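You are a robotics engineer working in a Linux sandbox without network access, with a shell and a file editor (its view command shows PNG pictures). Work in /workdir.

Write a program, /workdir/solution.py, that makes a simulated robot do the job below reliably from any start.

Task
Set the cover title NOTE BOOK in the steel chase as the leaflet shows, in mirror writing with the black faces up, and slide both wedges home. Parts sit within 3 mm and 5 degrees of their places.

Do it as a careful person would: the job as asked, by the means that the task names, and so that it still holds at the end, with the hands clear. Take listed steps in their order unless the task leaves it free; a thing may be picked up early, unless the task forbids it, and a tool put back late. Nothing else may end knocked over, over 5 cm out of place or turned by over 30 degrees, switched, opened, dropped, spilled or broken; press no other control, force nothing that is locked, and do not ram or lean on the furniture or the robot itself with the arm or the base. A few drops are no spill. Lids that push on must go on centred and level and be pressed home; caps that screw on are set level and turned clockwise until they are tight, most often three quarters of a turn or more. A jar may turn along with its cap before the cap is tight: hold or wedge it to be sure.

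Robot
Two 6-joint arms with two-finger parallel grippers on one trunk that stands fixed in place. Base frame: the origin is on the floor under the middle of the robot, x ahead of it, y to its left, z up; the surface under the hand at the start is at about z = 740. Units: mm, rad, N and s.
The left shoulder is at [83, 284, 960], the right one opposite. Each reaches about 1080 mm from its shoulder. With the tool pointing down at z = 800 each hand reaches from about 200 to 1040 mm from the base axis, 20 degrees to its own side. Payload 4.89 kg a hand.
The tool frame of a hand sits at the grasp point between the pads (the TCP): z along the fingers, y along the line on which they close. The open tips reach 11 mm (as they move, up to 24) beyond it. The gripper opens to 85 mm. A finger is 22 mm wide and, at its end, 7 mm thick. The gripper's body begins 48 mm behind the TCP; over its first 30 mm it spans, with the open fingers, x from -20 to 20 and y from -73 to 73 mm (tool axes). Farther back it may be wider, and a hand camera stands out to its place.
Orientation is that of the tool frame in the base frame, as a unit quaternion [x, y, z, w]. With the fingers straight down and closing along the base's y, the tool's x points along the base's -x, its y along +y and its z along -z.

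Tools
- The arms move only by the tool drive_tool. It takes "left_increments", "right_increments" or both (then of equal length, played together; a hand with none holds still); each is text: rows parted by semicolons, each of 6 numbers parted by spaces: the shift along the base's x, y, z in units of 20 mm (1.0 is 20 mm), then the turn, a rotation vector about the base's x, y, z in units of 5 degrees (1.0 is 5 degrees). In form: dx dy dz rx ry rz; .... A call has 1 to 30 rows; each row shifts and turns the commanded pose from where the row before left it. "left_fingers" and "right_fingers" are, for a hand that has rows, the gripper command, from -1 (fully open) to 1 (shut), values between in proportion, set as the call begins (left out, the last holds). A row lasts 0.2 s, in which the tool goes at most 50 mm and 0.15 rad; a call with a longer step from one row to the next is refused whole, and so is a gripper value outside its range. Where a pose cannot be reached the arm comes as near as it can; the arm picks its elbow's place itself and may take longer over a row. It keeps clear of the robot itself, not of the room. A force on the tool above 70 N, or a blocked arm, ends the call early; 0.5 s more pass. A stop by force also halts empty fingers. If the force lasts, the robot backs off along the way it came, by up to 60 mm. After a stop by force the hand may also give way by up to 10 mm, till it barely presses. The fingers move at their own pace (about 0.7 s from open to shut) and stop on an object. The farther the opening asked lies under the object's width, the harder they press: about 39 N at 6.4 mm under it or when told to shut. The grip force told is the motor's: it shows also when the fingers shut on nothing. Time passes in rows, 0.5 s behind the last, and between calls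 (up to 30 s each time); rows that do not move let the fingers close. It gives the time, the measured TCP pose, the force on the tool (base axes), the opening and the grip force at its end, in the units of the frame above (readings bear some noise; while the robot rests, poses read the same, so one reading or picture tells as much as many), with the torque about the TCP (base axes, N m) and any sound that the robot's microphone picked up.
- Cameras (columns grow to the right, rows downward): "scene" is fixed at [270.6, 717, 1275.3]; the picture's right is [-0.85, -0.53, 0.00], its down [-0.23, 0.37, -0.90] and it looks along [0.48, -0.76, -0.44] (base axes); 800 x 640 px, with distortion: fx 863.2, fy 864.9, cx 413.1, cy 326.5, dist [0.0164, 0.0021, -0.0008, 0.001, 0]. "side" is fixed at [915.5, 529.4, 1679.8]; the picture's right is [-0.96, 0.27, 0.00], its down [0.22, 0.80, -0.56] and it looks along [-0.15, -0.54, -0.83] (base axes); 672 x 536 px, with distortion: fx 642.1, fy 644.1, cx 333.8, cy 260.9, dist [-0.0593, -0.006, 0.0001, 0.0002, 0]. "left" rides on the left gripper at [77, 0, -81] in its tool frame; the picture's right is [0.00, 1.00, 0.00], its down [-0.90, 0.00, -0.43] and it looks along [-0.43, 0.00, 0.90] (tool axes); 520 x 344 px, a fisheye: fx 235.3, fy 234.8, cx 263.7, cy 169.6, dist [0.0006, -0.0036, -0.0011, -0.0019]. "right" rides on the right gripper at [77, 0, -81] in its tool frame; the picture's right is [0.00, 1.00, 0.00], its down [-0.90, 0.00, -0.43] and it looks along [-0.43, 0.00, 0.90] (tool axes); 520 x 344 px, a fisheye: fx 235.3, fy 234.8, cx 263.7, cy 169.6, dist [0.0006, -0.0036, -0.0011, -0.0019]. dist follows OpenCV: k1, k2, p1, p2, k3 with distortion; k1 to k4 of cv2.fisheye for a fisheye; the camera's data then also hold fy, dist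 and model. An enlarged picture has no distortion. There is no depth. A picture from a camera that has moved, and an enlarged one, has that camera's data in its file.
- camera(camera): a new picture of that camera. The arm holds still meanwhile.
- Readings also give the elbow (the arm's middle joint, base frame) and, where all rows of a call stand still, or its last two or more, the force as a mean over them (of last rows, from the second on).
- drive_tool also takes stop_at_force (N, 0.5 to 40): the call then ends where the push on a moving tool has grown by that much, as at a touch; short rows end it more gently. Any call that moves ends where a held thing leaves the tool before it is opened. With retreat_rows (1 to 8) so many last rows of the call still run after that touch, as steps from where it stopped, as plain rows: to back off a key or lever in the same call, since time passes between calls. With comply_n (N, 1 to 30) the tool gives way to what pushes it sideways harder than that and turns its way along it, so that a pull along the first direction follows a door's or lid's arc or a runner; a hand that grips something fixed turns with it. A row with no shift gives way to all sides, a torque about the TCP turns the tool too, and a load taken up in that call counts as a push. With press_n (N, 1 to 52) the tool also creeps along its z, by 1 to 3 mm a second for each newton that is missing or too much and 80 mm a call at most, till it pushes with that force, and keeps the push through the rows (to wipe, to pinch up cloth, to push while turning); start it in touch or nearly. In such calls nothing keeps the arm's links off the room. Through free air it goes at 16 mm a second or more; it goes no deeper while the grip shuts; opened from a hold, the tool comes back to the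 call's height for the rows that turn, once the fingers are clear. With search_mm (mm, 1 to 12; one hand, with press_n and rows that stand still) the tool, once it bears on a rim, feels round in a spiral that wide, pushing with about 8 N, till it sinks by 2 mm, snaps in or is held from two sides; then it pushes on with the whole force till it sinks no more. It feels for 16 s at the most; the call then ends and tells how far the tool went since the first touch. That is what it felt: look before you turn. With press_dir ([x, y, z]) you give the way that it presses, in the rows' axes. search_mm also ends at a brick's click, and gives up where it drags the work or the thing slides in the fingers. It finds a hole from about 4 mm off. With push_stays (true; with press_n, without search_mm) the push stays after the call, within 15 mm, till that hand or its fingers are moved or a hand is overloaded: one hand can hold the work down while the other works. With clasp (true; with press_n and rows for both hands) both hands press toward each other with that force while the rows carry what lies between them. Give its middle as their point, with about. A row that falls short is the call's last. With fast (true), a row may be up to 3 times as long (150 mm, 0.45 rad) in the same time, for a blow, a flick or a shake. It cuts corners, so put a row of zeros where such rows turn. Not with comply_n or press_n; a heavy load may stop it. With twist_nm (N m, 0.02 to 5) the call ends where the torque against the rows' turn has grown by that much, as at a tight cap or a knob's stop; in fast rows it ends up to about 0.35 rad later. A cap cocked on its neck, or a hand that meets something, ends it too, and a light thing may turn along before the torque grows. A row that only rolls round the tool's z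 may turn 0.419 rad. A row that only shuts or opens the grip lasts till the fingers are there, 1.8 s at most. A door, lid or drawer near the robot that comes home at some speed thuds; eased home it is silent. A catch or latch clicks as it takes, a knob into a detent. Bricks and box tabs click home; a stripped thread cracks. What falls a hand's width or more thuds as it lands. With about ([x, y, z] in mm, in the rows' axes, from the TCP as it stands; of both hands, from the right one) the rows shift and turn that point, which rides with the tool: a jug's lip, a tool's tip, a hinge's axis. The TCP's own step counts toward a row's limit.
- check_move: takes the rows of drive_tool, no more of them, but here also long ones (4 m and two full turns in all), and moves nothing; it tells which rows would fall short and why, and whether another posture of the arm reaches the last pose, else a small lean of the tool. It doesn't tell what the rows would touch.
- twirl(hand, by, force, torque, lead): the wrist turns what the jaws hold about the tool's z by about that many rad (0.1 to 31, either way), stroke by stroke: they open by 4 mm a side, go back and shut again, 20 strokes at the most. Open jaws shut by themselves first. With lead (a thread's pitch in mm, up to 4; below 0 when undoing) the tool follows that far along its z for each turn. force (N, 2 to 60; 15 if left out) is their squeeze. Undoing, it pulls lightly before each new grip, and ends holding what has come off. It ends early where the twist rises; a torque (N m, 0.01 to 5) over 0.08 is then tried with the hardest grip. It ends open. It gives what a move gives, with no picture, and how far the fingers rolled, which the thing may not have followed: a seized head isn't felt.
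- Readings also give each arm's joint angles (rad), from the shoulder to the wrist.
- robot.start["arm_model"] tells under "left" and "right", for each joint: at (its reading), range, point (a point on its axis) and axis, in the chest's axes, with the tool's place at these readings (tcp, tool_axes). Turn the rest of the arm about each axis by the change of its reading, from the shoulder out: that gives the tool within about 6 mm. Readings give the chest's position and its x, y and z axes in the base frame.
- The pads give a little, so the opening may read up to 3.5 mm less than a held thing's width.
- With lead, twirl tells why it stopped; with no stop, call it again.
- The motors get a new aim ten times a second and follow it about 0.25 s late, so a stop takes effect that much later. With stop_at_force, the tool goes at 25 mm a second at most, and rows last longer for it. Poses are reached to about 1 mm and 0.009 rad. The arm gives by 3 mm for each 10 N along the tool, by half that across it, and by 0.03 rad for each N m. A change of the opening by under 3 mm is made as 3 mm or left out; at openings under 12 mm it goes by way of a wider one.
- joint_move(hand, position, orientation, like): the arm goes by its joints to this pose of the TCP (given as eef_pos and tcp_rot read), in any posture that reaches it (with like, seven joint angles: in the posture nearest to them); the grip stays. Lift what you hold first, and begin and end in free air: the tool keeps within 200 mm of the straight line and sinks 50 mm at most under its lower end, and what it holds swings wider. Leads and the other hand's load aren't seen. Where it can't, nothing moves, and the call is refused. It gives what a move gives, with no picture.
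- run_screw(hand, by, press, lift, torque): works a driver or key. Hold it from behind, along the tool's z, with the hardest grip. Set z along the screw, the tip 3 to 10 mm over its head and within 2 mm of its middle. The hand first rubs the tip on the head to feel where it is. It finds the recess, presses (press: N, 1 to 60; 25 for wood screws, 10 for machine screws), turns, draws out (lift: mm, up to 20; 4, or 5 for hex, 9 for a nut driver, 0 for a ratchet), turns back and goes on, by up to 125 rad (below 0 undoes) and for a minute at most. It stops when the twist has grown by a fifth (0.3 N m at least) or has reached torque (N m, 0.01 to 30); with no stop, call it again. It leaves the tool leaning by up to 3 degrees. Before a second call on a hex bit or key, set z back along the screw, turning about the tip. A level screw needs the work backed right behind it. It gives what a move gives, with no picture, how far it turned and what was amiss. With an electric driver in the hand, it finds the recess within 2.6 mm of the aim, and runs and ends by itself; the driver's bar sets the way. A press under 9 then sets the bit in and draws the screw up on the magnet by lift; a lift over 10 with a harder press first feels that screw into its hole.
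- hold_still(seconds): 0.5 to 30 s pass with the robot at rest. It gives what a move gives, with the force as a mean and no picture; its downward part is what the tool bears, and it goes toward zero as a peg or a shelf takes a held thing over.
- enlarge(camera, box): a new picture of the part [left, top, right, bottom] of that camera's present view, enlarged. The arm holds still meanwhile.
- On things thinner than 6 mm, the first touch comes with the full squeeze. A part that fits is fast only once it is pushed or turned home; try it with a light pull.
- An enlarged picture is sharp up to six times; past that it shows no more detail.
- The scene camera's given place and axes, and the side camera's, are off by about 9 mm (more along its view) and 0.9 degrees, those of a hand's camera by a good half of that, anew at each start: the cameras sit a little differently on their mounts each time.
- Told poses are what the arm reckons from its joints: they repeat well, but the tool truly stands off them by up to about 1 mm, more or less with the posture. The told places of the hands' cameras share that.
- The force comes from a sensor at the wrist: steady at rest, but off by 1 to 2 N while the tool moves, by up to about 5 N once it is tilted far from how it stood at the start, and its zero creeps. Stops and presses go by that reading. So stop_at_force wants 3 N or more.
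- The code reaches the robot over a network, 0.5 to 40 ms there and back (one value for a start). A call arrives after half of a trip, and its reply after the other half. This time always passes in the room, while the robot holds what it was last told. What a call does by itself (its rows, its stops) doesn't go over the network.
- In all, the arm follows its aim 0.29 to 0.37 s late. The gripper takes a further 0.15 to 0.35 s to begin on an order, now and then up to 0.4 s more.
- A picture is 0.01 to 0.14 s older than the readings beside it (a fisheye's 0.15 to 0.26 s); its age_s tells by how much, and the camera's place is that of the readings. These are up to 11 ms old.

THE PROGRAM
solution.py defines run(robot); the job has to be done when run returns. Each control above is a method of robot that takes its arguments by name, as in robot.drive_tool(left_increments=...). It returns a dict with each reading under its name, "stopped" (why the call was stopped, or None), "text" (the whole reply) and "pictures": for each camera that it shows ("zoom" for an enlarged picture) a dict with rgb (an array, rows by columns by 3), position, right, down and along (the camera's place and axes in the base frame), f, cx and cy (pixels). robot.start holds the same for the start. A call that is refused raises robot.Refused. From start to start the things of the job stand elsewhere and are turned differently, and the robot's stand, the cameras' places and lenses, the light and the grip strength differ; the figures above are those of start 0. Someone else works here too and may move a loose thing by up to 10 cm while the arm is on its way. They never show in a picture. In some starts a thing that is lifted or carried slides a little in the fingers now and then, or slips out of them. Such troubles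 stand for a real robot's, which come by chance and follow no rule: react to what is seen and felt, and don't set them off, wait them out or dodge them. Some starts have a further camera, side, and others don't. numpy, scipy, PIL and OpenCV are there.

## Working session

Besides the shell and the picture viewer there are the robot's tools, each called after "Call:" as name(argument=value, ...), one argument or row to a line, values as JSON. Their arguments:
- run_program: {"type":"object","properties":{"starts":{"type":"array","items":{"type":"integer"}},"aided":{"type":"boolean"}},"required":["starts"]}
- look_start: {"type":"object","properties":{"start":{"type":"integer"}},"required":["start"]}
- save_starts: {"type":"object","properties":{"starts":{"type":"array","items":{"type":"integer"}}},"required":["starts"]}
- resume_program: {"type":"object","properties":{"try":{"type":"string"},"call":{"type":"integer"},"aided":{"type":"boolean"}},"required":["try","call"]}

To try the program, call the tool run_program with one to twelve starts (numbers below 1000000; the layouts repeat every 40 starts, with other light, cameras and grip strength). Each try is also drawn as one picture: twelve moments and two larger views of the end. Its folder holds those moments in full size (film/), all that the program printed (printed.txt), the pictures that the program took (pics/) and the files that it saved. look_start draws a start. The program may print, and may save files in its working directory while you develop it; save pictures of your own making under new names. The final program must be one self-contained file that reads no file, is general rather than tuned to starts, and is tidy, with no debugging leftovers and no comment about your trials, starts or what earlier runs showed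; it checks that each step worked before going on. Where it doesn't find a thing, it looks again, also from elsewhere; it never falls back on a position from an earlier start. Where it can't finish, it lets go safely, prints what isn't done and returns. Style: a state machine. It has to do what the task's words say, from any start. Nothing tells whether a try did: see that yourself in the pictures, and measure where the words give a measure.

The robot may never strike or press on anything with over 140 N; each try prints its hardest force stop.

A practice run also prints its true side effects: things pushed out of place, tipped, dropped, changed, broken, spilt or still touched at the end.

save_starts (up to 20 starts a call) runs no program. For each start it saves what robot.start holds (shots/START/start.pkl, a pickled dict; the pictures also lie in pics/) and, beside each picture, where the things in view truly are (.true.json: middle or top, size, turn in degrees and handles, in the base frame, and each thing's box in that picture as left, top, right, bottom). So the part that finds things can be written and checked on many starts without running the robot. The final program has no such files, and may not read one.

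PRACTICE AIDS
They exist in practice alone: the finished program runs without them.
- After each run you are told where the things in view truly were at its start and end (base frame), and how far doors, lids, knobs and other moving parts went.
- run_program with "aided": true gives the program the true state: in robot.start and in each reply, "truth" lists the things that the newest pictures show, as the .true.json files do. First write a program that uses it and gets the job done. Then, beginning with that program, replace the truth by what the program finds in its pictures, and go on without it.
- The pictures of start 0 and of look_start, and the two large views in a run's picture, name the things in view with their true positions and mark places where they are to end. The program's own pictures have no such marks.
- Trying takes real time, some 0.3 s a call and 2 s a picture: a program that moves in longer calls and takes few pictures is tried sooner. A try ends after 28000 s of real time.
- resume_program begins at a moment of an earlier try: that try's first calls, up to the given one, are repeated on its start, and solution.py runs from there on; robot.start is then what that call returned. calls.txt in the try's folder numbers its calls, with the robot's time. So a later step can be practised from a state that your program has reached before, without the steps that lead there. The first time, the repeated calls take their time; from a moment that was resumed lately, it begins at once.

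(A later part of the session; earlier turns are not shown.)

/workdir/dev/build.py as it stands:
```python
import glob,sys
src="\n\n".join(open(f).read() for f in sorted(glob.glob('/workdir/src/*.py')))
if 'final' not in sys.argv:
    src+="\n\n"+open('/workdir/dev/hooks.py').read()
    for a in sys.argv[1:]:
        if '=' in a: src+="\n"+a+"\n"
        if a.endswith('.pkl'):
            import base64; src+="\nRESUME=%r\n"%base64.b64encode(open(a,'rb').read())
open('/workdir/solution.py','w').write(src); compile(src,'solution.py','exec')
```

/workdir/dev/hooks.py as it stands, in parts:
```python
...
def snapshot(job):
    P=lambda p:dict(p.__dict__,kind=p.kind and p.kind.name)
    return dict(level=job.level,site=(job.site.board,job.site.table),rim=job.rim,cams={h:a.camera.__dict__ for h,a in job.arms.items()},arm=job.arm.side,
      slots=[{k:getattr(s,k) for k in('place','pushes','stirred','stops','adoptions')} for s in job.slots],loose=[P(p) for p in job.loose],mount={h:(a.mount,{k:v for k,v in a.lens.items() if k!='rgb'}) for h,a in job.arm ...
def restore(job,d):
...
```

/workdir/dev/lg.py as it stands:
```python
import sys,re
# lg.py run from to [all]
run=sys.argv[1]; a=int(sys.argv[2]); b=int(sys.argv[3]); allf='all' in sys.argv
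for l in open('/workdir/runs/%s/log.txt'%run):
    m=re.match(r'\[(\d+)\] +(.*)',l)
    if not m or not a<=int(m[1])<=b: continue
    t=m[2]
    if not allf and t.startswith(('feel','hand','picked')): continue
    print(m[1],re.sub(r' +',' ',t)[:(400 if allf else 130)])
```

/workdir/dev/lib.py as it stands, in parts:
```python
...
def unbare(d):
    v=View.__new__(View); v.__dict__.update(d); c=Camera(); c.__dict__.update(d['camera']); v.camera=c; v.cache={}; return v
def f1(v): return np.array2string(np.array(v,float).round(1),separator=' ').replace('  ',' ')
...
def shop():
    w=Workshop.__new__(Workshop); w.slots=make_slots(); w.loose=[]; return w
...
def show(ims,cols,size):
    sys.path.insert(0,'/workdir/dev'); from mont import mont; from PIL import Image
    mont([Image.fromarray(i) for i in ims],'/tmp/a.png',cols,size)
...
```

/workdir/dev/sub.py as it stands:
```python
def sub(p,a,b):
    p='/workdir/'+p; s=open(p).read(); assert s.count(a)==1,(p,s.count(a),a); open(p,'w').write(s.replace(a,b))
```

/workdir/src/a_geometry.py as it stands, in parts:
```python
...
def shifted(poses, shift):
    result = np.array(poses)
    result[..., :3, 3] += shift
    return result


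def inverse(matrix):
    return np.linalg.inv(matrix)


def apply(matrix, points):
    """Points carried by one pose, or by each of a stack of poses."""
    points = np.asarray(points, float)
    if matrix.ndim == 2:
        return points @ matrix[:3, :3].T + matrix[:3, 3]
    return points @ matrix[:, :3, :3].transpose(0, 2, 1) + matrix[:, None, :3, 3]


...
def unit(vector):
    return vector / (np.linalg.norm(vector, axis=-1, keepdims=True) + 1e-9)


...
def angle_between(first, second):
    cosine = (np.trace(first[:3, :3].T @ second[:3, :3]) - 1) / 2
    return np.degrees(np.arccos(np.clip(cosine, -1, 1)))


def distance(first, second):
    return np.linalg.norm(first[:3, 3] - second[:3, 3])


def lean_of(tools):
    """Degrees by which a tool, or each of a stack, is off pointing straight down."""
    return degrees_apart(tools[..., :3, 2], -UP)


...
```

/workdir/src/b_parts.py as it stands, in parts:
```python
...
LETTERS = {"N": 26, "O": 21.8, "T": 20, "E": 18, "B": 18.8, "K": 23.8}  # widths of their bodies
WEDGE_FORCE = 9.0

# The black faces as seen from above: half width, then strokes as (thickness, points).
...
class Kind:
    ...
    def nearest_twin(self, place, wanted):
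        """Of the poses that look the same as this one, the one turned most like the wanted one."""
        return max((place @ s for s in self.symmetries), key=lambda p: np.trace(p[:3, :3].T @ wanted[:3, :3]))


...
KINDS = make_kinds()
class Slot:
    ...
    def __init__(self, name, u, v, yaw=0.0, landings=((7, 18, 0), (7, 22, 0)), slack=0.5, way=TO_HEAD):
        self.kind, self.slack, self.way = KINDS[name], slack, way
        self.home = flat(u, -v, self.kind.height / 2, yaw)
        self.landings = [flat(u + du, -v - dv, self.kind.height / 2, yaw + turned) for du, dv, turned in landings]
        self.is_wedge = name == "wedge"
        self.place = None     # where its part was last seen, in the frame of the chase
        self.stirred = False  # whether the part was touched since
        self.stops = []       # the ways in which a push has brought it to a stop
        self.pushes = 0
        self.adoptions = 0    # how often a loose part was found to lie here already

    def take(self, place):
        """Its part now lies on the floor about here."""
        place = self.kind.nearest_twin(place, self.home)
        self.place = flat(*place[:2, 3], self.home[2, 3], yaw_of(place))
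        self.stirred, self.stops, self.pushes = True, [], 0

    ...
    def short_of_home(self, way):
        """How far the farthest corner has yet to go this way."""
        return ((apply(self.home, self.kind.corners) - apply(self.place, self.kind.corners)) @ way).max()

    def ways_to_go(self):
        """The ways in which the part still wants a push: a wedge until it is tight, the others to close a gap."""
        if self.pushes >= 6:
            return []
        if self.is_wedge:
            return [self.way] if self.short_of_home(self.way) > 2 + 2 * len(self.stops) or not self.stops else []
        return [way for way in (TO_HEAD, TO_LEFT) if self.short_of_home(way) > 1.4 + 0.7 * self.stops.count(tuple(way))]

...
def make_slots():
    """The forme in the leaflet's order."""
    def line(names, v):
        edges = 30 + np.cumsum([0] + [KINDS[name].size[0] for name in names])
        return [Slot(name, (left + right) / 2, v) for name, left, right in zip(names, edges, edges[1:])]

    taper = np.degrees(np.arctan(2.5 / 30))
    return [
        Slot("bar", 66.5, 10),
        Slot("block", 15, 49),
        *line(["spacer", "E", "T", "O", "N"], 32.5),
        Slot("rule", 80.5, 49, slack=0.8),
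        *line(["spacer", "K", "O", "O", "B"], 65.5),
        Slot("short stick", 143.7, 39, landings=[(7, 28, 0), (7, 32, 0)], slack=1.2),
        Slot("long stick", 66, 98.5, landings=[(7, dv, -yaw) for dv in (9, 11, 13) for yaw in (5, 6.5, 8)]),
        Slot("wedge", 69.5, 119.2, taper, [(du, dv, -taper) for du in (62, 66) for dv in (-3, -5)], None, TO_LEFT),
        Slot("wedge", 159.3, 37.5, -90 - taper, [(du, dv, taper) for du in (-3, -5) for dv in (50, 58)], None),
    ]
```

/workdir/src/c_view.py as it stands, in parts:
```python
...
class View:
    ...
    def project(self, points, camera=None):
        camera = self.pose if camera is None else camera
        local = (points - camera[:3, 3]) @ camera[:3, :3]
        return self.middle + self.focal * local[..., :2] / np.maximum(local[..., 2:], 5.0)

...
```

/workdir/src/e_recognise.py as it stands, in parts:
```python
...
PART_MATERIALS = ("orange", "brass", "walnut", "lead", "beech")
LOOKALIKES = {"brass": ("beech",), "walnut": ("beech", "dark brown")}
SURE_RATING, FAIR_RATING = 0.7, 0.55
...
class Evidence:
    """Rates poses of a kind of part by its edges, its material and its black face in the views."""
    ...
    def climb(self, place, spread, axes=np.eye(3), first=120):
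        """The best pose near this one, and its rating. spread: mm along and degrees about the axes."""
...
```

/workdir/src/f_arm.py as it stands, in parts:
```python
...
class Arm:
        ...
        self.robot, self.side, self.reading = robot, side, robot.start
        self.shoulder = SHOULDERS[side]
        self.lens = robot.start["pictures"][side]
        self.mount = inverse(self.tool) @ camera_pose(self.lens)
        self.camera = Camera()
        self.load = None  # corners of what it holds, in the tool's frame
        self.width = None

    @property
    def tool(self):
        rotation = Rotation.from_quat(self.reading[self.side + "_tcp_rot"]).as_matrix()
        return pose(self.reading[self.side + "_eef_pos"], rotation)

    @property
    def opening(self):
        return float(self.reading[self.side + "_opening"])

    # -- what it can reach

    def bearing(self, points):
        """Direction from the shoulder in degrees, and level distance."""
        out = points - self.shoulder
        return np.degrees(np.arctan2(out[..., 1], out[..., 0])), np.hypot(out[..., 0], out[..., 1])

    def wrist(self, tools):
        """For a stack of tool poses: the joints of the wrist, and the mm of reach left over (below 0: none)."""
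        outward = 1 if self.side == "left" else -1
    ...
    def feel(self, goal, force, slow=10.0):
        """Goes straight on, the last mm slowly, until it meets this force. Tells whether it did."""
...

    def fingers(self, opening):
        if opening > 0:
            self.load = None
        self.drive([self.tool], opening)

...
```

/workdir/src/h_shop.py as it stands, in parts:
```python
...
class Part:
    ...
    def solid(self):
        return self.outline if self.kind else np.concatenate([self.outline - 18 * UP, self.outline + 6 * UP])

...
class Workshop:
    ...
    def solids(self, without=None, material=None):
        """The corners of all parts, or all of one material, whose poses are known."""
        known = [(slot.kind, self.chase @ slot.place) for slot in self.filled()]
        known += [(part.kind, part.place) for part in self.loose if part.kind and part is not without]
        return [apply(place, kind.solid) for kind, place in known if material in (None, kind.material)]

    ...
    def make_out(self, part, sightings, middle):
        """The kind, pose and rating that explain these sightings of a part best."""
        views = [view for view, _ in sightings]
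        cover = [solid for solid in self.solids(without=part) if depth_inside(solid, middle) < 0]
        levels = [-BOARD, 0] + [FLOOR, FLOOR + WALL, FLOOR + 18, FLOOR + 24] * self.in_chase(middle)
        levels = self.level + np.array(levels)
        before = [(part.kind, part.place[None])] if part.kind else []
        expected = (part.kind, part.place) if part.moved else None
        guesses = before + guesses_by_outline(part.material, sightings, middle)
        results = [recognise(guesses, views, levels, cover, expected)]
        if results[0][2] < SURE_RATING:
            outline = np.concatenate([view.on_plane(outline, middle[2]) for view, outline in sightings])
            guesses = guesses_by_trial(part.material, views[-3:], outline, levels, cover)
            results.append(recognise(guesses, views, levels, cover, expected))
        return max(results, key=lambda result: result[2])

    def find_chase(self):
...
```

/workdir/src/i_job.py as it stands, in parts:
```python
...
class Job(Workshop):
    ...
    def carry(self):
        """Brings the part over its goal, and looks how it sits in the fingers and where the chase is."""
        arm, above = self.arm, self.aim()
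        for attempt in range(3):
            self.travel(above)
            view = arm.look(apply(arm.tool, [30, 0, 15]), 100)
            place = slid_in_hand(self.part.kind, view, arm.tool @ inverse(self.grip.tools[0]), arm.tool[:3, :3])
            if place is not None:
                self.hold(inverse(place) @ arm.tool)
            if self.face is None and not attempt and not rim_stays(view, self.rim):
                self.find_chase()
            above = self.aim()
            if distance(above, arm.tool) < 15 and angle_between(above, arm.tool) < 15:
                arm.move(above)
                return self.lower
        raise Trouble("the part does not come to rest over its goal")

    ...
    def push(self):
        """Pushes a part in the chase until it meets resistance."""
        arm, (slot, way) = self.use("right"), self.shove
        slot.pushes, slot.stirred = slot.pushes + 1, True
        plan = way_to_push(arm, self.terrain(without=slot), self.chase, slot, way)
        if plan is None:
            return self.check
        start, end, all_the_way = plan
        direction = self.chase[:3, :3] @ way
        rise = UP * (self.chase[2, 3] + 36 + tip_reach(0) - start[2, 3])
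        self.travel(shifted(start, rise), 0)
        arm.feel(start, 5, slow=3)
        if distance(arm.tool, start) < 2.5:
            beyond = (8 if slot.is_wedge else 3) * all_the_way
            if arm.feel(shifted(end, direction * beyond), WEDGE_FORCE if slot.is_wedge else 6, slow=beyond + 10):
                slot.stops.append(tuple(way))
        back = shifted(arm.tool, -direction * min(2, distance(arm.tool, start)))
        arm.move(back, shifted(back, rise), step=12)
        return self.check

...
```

```bash
cd /workdir; cat > /tmp/e1.py <<'EOF'
import sys; sys.path.insert(0,'/workdir/dev')
from sub import sub
sub('src/b_parts.py','''WEDGE_FORCE = 9.0
''','''WEDGE_FORCE = 9.0                    # a wedge is driven until it bears this,
BITE = 1.5                           # or until it is this far past its place
''')
sub('src/b_parts.py','''        self.pushes = 0
        self.adoptions''','''        self.pushes = self.full_pushes = 0
        self.adoptions''')
sub('src/b_parts.py','''self.stirred, self.stops, self.pushes = True, [], 0''','''self.stirred, self.stops, self.pushes, self.full_pushes = True, [], 0, 0''')
sub('src/b_parts.py','''        if self.pushes >= 6:
            return []
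        if self.is_wedge:
            return [self.way] if self.short_of_home(self.way) > 2 + 2 * len(self.stops) or not self.stops else []
        return''','''        if self.pushes >= 6 + 2 * self.is_wedge:
            return []
        if self.is_wedge:
            return [self.way] if self.short_of_home(self.way) > (0.8 * len(self.stops) or -0.4 * BITE) else []
        return''')
sub('src/b_parts.py','''        return self.place is not None and distance(self.place, self.home) < 3 \\
            and angle_between(self.place, self.home) < 5 and (bool(self.stops) or not self.is_wedge)''',
'''        if self.place is None or self.is_wedge and not self.stops and self.short_of_home(self.way) > 0:
            return False
        return distance(self.place, self.home) < 3 and angle_between(self.place, self.home) < 5''')
sub('src/b_parts.py','69.5, 119.2','69.1, 119.2')
sub('src/b_parts.py','159.3, 37.5','159.3, 37.7')
sub('src/f_arm.py','''    # -- what it can reach
''','''    @property
    def force(self):
        return np.array(self.reading[self.side + "_wrist_force"], float)

    # -- what it can reach
''')
sub('src/f_arm.py','''    def fingers(self, opening):
''','''    def press(self, goal, force):
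        """Like feel, but it makes up for what the arm gives under a load."""
        way, unloaded = unit((goal - self.tool)[:3, 3]), self.force
        for _ in range(5):
            load = (unloaded - self.force) @ way
            if load < 0.8 * force and (goal - self.tool)[:3, 3] @ way < 0.25:
                return False
            if load >= 0.8 * force or self.feel(goal, max(force - load, 3), slow=14):
                return True
        return False

    def fingers(self, opening):
''')
sub('src/i_job.py','''            beyond = (8 if slot.is_wedge else 3) * all_the_way
            if arm.feel(shifted(end, direction * beyond), WEDGE_FORCE if slot.is_wedge else 6, slow=beyond + 10):
                slot.stops.append(tuple(way))
''','''            if slot.is_wedge and all_the_way:
                end = shifted(end, direction * (BITE + 0.7 * (slot.full_pushes - len(slot.stops))))
                stopped = arm.press(end, WEDGE_FORCE + 2 * min(len(slot.stops), 3))
            else:
                stopped = arm.feel(shifted(end, direction * 3 * all_the_way), 6, slow=13)
            slot.full_pushes += stopped or all_the_way
            slot.stops += [tuple(way)] * stopped
''')
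sub('src/e_recognise.py','''"walnut": ("beech", "dark brown")}''','''"walnut": ("beech", "dark brown"), "orange": ("beech",)}''')
EOF
python3 /tmp/e1.py; sed -i "s/('place','pushes','stirred','stops','adoptions')/('place','pushes','full_pushes','stirred','stops','adoptions')/" dev/hooks.py
grep -h "wedge" runs/014_start*/log.txt | grep -v CHOOSE | cut -c1-110 | head -90; ls runs/014_start25/*.pkl | wc -l
```

```text
[596]    rec 2 r wedge r0.82 [ 887.2 -211.8 762.1] yaw 93 face 1 tilt 0 low 752.1 
[611]    push wedge u 0
[613]    at wedge r0.88 [41.8 -4. ] -7.6deg 
[617]    push wedge u 1
[619]    NOT at wedge r0.77 [41.8 -4. ] -7.6deg 
[621]    at wedge r0.99 [-2.3 -0.1] 0.0deg 
[626]    rec 2 l wedge r0.86 [904.3 72.1 763.2] yaw 87 face 1 tilt 3 low 752.1 
[641]    rec 2 r wedge r0.67 [509.4 -45.1 750.1] yaw 91 face 0 tilt 180 low 740.1 
[643]    rec 3 r wedge r0.73 [509.6 -45. 750.1] yaw 91 face 0 tilt 180 low 740.1 
[660]    push wedge v 0
[662]    NOT at wedge r0.75 [-2.3 -0.1] 0.0deg 
[662]    at wedge r1.00 [-2.3 49.2] 0.0deg 
[664]    at wedge r0.99 [-2.4 -0.2] 0.0deg 
[668]    push wedge v 1
[670]    at wedge r0.87 [-1.8 -0.1] 0.0deg 
[670]    at wedge r1.00 [-1.3 22. ] 0.0deg 
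[674]    push wedge v 2
[676]    at wedge r0.85 [-1.8 -0.2] 0.0deg 
[676]    at wedge r0.99 [-0.6 -2.6] 0.0deg 
[575]    rec 2 l wedge r0.74 [890.2 45.9 763. ] yaw -131 face 0 tilt 180 low 753.0 
[590]    rec 2 r wedge r0.80 [615.4 -30.9 751. ] yaw -0 face 1 tilt 0 low 741.0 
[604]    push wedge u 0
[606]    at wedge r0.99 [41.8 -4.6] -6.5deg 
[610]    push wedge u 1
[612]    NOT at wedge r0.73 [41.8 -4.6] -6.5deg 
[614]    NOT at wedge r0.60 [41.8 -4.6] -6.5deg 
[620]    stock +[('or', 776, -105, 713)] -[('wedge', 781, -145, 645)]
[624]    rec 2 r wedge r0.69 [ 777.9 -102.  770. ] yaw -157 face 5 tilt 100 low 753.0 
[626]    rec 3 r wedge r0.65 [ 777. -102.2 770. ] yaw -86 face 1 tilt 0 low 760.0 
[628]    rec 4 r wedge r0.60 [ 777.3 -102.3 770. ] yaw -85 face 1 tilt 0 low 760.0 
[630]    at wedge r0.67 [-1.9 -0. ] 0.0deg 
[634]    push wedge u 1
[636]    at wedge r0.67 [-2.2 -0. ] 0.0deg 
[647]    rec 2 l wedge r0.88 [978.5 41.3 763.8] yaw -156 face 1 tilt 3 low 753.0 
[662]    rec 2 r wedge r0.79 [615.5 -45.1 751. ] yaw 180 face 0 tilt 180 low 741.0 
[676]    push wedge v 0
[678]    at wedge r0.73 [-1.9 0. ] 0.0deg 
[678]    at wedge r1.00 [-3.2 38.3] 0.0deg 
[682]    push wedge v 1
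[684]    at wedge r0.74 [-1.6 -0.1] 0.0deg 
[684]    at wedge r1.00 [-0.6 -2.6] 0.0deg 
[477]    rec 2 r wedge r0.82 [ 851.5 -340.3 763. ] yaw 113 face 1 tilt 0 low 753.0 
[491]    push wedge u 0
[493]    at wedge r0.99 [46.8 -6.6] -5.3deg 
[497]    push wedge u 1
[499]    NOT at wedge r0.72 [46.8 -6.6] -5.3deg 
[501]    at wedge r1.00 [-1.7 0. ] 0.0deg 
[505]    rec 2 r wedge r0.89 [ 862.7 -147.2 763. ] yaw -21 face 0 tilt 180 low 753.0 
[519]    push wedge v 0
[521]    NOT at wedge r0.70 [-1.7 0. ] 0.0deg 
[521]    at wedge r1.00 [-3.7 37.8] 0.0deg 
[523]    at wedge r1.00 [-1.8 -0. ] 0.0deg 
[527]    push wedge v 1
[529]    NOT at wedge r0.72 [-1.8 -0. ] 0.0deg 
[529]    at wedge r1.00 [-0.4 -3.4] 0.0deg 
[531]    at wedge r1.00 [-1.9 0.1] 0.0deg 
[598]    rec 2 r wedge r0.75 [678. 142.6 763.2] yaw 89 face 0 tilt 180 low 753.2 
[616]    push wedge u 0
[618]    at wedge r0.82 [42.2 -6.3] -5.2deg 
[622]    push wedge u 1
[624]    NOT at wedge r0.62 [42.2 -6.3] -5.2deg 
[626]    at wedge r0.99 [-1.9 0.7] 0.0deg 
[630]    rec 2 r wedge r0.85 [ 810.6 -224.7 763.2] yaw 65 face 0 tilt 180 low 753.2 
[650]    rec 2 r wedge r0.82 [ 715.8 -254.5 763.2] yaw 102 face 0 tilt 180 low 753.2 
[668]    push wedge v 0
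[670]    NOT at wedge r0.61 [-1.9 0.7] 0.0deg 
[670]    at wedge r1.00 [-3.2 37.3] 0.0deg 
[672]    at wedge r0.99 [-1.8 0.6] 0.0deg 
[676]    push wedge v 1
[678]    NOT at wedge r0.61 [-1.8 0.6] 0.0deg 
[678]    at wedge r1.00 [-0.3 -2.7] 0.0deg 
[680]    at wedge r1.00 [-2. -0.1] 0.0deg 
[500]    rec 2 r wedge r0.84 [ 752.4 -273.6 762.9] yaw -131 face 0 tilt 180 low 752.9 
[514]    push wedge u 0
[516]    at wedge r0.96 [41.1 -4.6] -6.4deg 
[520]    push wedge u 1
[522]    NOT at wedge r0.67 [41.1 -4.6] -6.4deg 
[524]    NOT at wedge r0.64 [41.1 -4.6] -6.4deg 
[530]    stock +[('or', 576, -156, 715)] -[('wedge', 581, -195, 645)]
[534]    rec 2 r wedge r0.69 [ 576.9 -150.9 770.2] yaw -123 face 5 tilt 96 low 752.9 
[536]    rec 3 r wedge r0.70 [ 577.3 -152.3 771. ] yaw -86 face 1 tilt 4 low 759.9 
[538]    NOT at wedge r0.62 [-1.7 -0. ] -0.9deg 
[540]    at wedge r0.71 [-2.7 -0.2] 0.0deg 
[544]    push wedge u 1
[546]    NOT at wedge r0.60 [-2.7 -0.2] 0.0deg 
[548]    at wedge r0.64 [-2.1 -0.3] 0.0deg 
[558]    rec 2 r wedge r0.89 [ 790.3 -384.3 763.3] yaw 24 face 0 tilt 178 low 752.9 
[572]    push wedge v 0
[574]    at wedge r0.65 [-1.9 0. ] 0.0deg 
[574]    at wedge r1.00 [-4.8 38.4] 0.0deg 
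126
```

```bash
cd /workdir; export OMP_NUM_THREADS=1 OPENBLAS_NUM_THREADS=1; cat > /tmp/t.py <<'EOF'
import sys; sys.path.insert(0,'/workdir/dev')
from lib import *
import lib
for run in sorted(glob.glob('/workdir/runs/014_start*')):
    for f in sorted(glob.glob(run+'/*_check.pkl'))[-4:]:
        v,rim,places,T=pickle.load(open(f,'rb'))
        out=[]
        for la in [(),('beech',),('beech','brass')]:
            LOOKALIKES['orange']=la
            view=unbare(v); w=shop(); w.rim=rim
            for i,p in places: w.slots[i].place=p
            s=w.slots[-2]
            if s.place is None: continue
            chase=w.chase; kind=s.kind
            cover = [np.maximum(solid, [-np.inf, -np.inf, chase[2, 3] + kind.height]) for solid in w.solids() if solid[:, 2].max() > chase[2, 3] + kind.height + .5]
            e=Evidence(kind,[view],(chase@s.home)[:3,3],top_only=True,cover=cover)
            P,r=e.climb(chase@s.home,(3,3,0,0,0,4),chase[:3,:3])
            out.append('%.2f %s'%(r,f1((inverse(chase)@P-s.home)[:2,3])))
        print(f.split('/')[-2:],out)
EOF
python3 /tmp/t.py
```

```text
['014_start0', '619_check.pkl'] ['0.77 [-1.3 0.2]', '1.00 [-1.3 -0.1]', '1.00 [-1.3 -0.1]']
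['014_start0', '662_check.pkl'] ['0.75 [-1.3 0.2]', '1.00 [-1.4 -0.1]', '1.00 [-1.4 -0.1]']
['014_start0', '670_check.pkl'] ['0.87 [-1.4 0.1]', '1.00 [-1.5 0. ]', '1.00 [-1.5 0. ]']
['014_start0', '676_check.pkl'] ['0.85 [-1.4 0.2]', '1.00 [-1.5 0. ]', '1.00 [-1.5 0. ]']
['014_start16', '630_check.pkl'] ['0.67 [-1.5 0. ]', '1.00 [-1.5 -0.1]', '1.00 [-1.5 -0.1]']
['014_start16', '636_check.pkl'] ['0.67 [-1.8 0. ]', '1.00 [-1.8 -0.2]', '1.00 [-1.7 -0.2]']
['014_start16', '678_check.pkl'] ['0.73 [-1.5 -0. ]', '1.00 [-1.6 -0.3]', '1.00 [-1.6 -0.3]']
['014_start16', '684_check.pkl'] ['0.74 [-1.2 0.1]', '1.00 [-1.6 -0.1]', '1.00 [-1.6 -0.1]']
['014_start21', '493_check.pkl'] ['0.35 [-1.1 0.1]', '0.35 [-1.1 0.1]', '0.35 [-1.1 0.1]']
['014_start21', '499_check.pkl'] ['0.72 [-1.3 0.2]', '1.00 [-1.4 0. ]', '1.00 [-1.4 0. ]']
['014_start21', '521_check.pkl'] ['0.70 [-1.3 0. ]', '1.00 [-1.5 -0.1]', '1.00 [-1.5 -0.1]']
['014_start21', '529_check.pkl'] ['0.72 [-1.1 0.1]', '1.00 [-1.3 -0. ]', '1.00 [-1.3 -0. ]']
['014_start25', '618_check.pkl'] ['0.34 [-2.7 0.1]', '0.34 [-2.7 0.1]', '0.34 [-2.7 0.1]']
['014_start25', '624_check.pkl'] ['0.62 [-2. 0.]', '0.93 [-1.8 -0.1]', '0.93 [-1.8 -0.1]']
['014_start25', '670_check.pkl'] ['0.61 [-1.8 -0. ]', '0.95 [-1.7 -0.2]', '0.95 [-1.7 -0.2]']
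['014_start25', '678_check.pkl'] ['0.61 [-1.8 -0. ]', '0.90 [-1.6 -0.1]', '0.90 [-1.6 -0.1]']
['014_start27', '538_check.pkl'] ['0.62 [-1.7 0. ]', '0.99 [-1.6 -0.2]', '0.99 [-1.6 -0.2]']
['014_start27', '546_check.pkl'] ['0.60 [-1.7 -0.2]', '0.99 [-1.7 -0.3]', '0.99 [-1.7 -0.3]']
['014_start27', '574_check.pkl'] ['0.65 [-1.6 -0. ]', '1.00 [-1.6 -0.3]', '1.00 [-1.6 -0.3]']
['014_start27', '580_check.pkl'] ['0.59 [-1.5 -0.2]', '0.99 [-1.5 -0.3]', '0.99 [-1.5 -0.3]']
['014_start29', '553_check.pkl'] ['0.35 [ 1.3 -0.1]', '0.35 [ 1.3 -0.1]', '0.35 [ 1.3 -0.1]']
['014_start29', '559_check.pkl'] ['0.70 [-1.2 0.2]', '1.00 [-1.2 0. ]', '1.00 [-1.2 0. ]']
['014_start29', '581_check.pkl'] ['0.78 [-1.  0.1]', '1.00 [-1.1 0.1]', '1.00 [-1. 0.]']
['014_start29', '589_check.pkl'] ['0.81 [-1.  0.2]', '1.00 [-1.  0.1]', '1.00 [-1.  0.1]']
```

```bash
cd /workdir; export OMP_NUM_THREADS=1 OPENBLAS_NUM_THREADS=1; cat > /tmp/e2.py <<'EOF'
import sys; sys.path.insert(0,'/workdir/dev')
from sub import sub
sub('src/h_shop.py','''        return max(results, key=lambda result: result[2])
''','''        kind, place, rating = max(results, key=lambda result: result[2])
        as_left = expected is not None and kind is part.kind and distance(place, part.place) < 6 \\
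            and angle_between(kind.nearest_twin(place, part.place), part.place) < 10
        return kind, place, rating + 0.12 * as_left
''')
sub('src/i_job.py','''            if place is not None:
                self.hold''','''            if place is not None and lean_of(arm.tool) < 35:
                self.hold''')
EOF
python3 /tmp/e2.py; python3 dev/lg.py 014_start25 626 650 all; ls runs/014_start25/6*hand*; cat dev/t_hand.py; grep -h SLID runs/01[34]_start*/log.txt | cut -c1-150
```

```text
626 at wedge r0.99 [-1.9 0.7] 0.0deg 
626 CHOOSE 16 wedge [ 810.3 -223.3 765.2] e 1
630 rec 2 r wedge r0.85 [ 810.6 -224.7 763.2] yaw 65 face 0 tilt 180 low 753.2 
630 plan right face None merit 2.63 w 30.0 open 44 lean 0 tip [0. 0. 4.]
632 feel 6 free left 0.7 of 30.6
634 picked 30.0
636 hand 
638 feel 4 touch left 20.6 of 46.9
639 TROUBLE in lower : the part did not land where it should
641 STOP stopped in row 14 (right hand): the held thing left the tool; the commanded pose is now the measured one
641 TROUBLE in carry : the part slipped out of the fingers
646 stock +[('or', 716, -253, 644)] 
646 SEARCH
646 CHOOSE 16 wedge [ 716.5 -253.6 765.2] e 6
650 rec 2 r wedge r0.82 [ 715.8 -254.5 763.2] yaw 102 face 0 tilt 180 low 753.2 
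650 plan right face None merit 2.63 w 30.0 open 44 lean 0 tip [0. 0. 4.]
runs/014_start25/604_hand.pkl
runs/014_start25/608_hand.pkl
runs/014_start25/636_hand.pkl
runs/014_start25/656_hand.pkl
runs/014_start25/660_hand.pkl
exec(open('/workdir/dev/lib.py').read())
import multiprocessing as mp,collections
cv2.setNumThreads(1)
def one(f):
    n,v,place,axes,T=pickle.load(open(f,'rb')); v=unbare(v); k=KINDS[n]
    e=Evidence(k,[v],place[:3,3],held=True); r0=e.rate(place[None])[0]
    near,r1=e.climb(place,(1.5,.5,1.5,0,60/k.size.max(),1),axes); far,r2=e.climb(place,(12,.5,9,0,14,1),axes,first=2500)
    c=lambda P:apply(P,[0,0,1.5*(k.glyph is not None)])
    t=truth_near(T,c(place))
    if t is None or n=='wedge' or np.linalg.norm(t['centre']-c(place))>70: return f,n,r0,r1,r2,None
    return f,n,r0,r1,r2,[axes.T@(c(P)-t['centre']) for P in (place,near,far)],t['tilt'],[np.degrees(np.arccos(abs(P[2,2]))) for P in(place,near,far)]
fs=[f for a in sys.argv[1:] for f in sorted(glob.glob('/workdir/runs/%s/*_hand.pkl'%a))[:40]]
R=collections.defaultdict(list)
with mp.Pool(2) as p:
    for x in p.imap(one,fs):
        f,n,r0,r1,r2,d=x[:6]
        if d is None: 
            if n=='wedge': R[n].append((r0,r1,r2,0,0,0))
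            continue
        slid=np.abs(d[0]-[0,0,-1]).max()>2.5 or abs(min(x[6],180-x[6])-x[7][0])>4
        if slid or r2>r1+0.06: print(f[14:],n,'r %.2f %.2f %.2f'%(r0,r1,r2),*map(f1,d),x[6],f1(x[7]),'SLID'*int(slid))
        if not slid: R[n].append((r0,r1,r2,*[np.abs(e[0]) for e in d]))
for n,a in R.items(): a=np.array(a); print(n,len(a),'r',a[:,:3].mean(0).round(2),'min',a[:,:3].min(0).round(2),'|dx|',a[:,3:].mean(0).round(1))
[231]    SLID [-3.  0.4 -5.3] [ 0. -24.5  0.4] | T e d[-1.8 -0.1 4.4] yaw-0.6 tilt 0
```

```bash
cd /workdir; export OMP_NUM_THREADS=1 OPENBLAS_NUM_THREADS=1; cat > /tmp/t.py <<'EOF'
import sys; sys.path.insert(0,'/workdir/dev')
from lib import *
ims=[]
for c in (608,636,660):
    n,v,place,axes,T=pickle.load(open('/workdir/runs/014_start25/%d_hand.pkl'%c,'rb')); v=unbare(v); k=KINDS[n]
    e=Evidence(k,[v],place[:3,3],held=True)
    near,r1=e.climb(place,(1.5,.5,1.5,0,60/k.size.max(),1),axes); far,r2=e.climb(place,(12,.5,9,0,14,1),axes,first=2500)
    far2,r3=e.climb(place,(20,.5,15,0,30,1),axes,first=6000)
    print(c,r1,r2,r3,f1(axes.T@(far-place)[:3,3]),f1(axes.T@(far2-place)[:3,3]),angle_between(far2,place))
    img=v.rgb.copy()
    for P,col in((place,(0,255,255)),(far2,(255,0,0))):
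        cc=v.project(apply(P,k.corners))
        for i,j in k.edges: cv2.line(img,tuple(np.round(cc[i]).astype(int).tolist()),tuple(np.round(cc[j]).astype(int).tolist()),col,1)
    ims.append(img)
show(ims,3,420)
EOF
python3 /tmp/t.py
```

```text
608 0.8765860197521264 0.8764625667464829 0.8747345385064047 [-1.9 1.2 0.1] [-1.8 1.1 0. ] 3.806391536882191
636 0.6130780000215394 0.6128227574529213 0.6127863739429487 [-0.7 1.2 -1.3] [-0.7 1.2 -1.3] 2.192029037645647
660 0.6139516854213822 0.6139576937722374 0.614644341607757 [-1.8 1.2 -1.2] [-1.6 1.2 -1.2] 5.781364303873867
```

View /tmp/a.png

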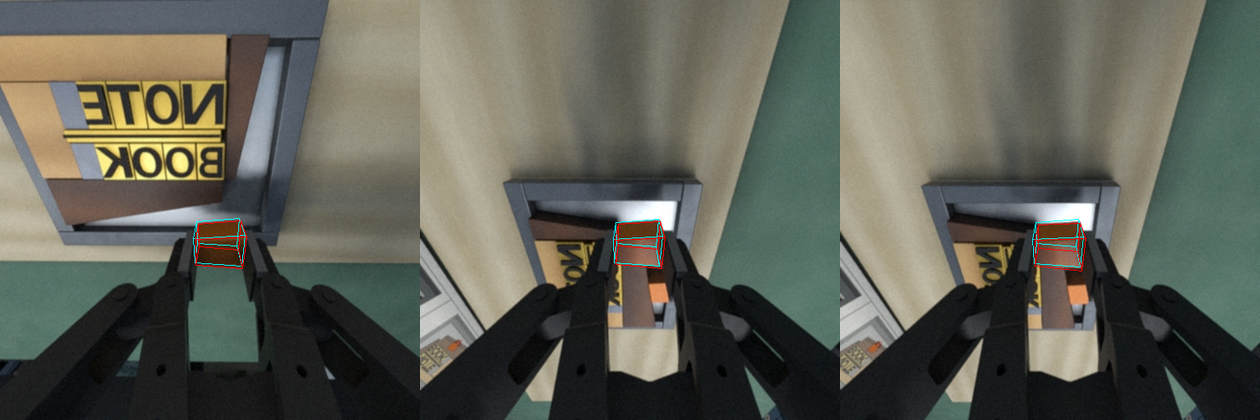

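```bash
cd /workdir; python3 dev/build.py VERBOSE=2 KEEP=True
```

```text
(no output)
```

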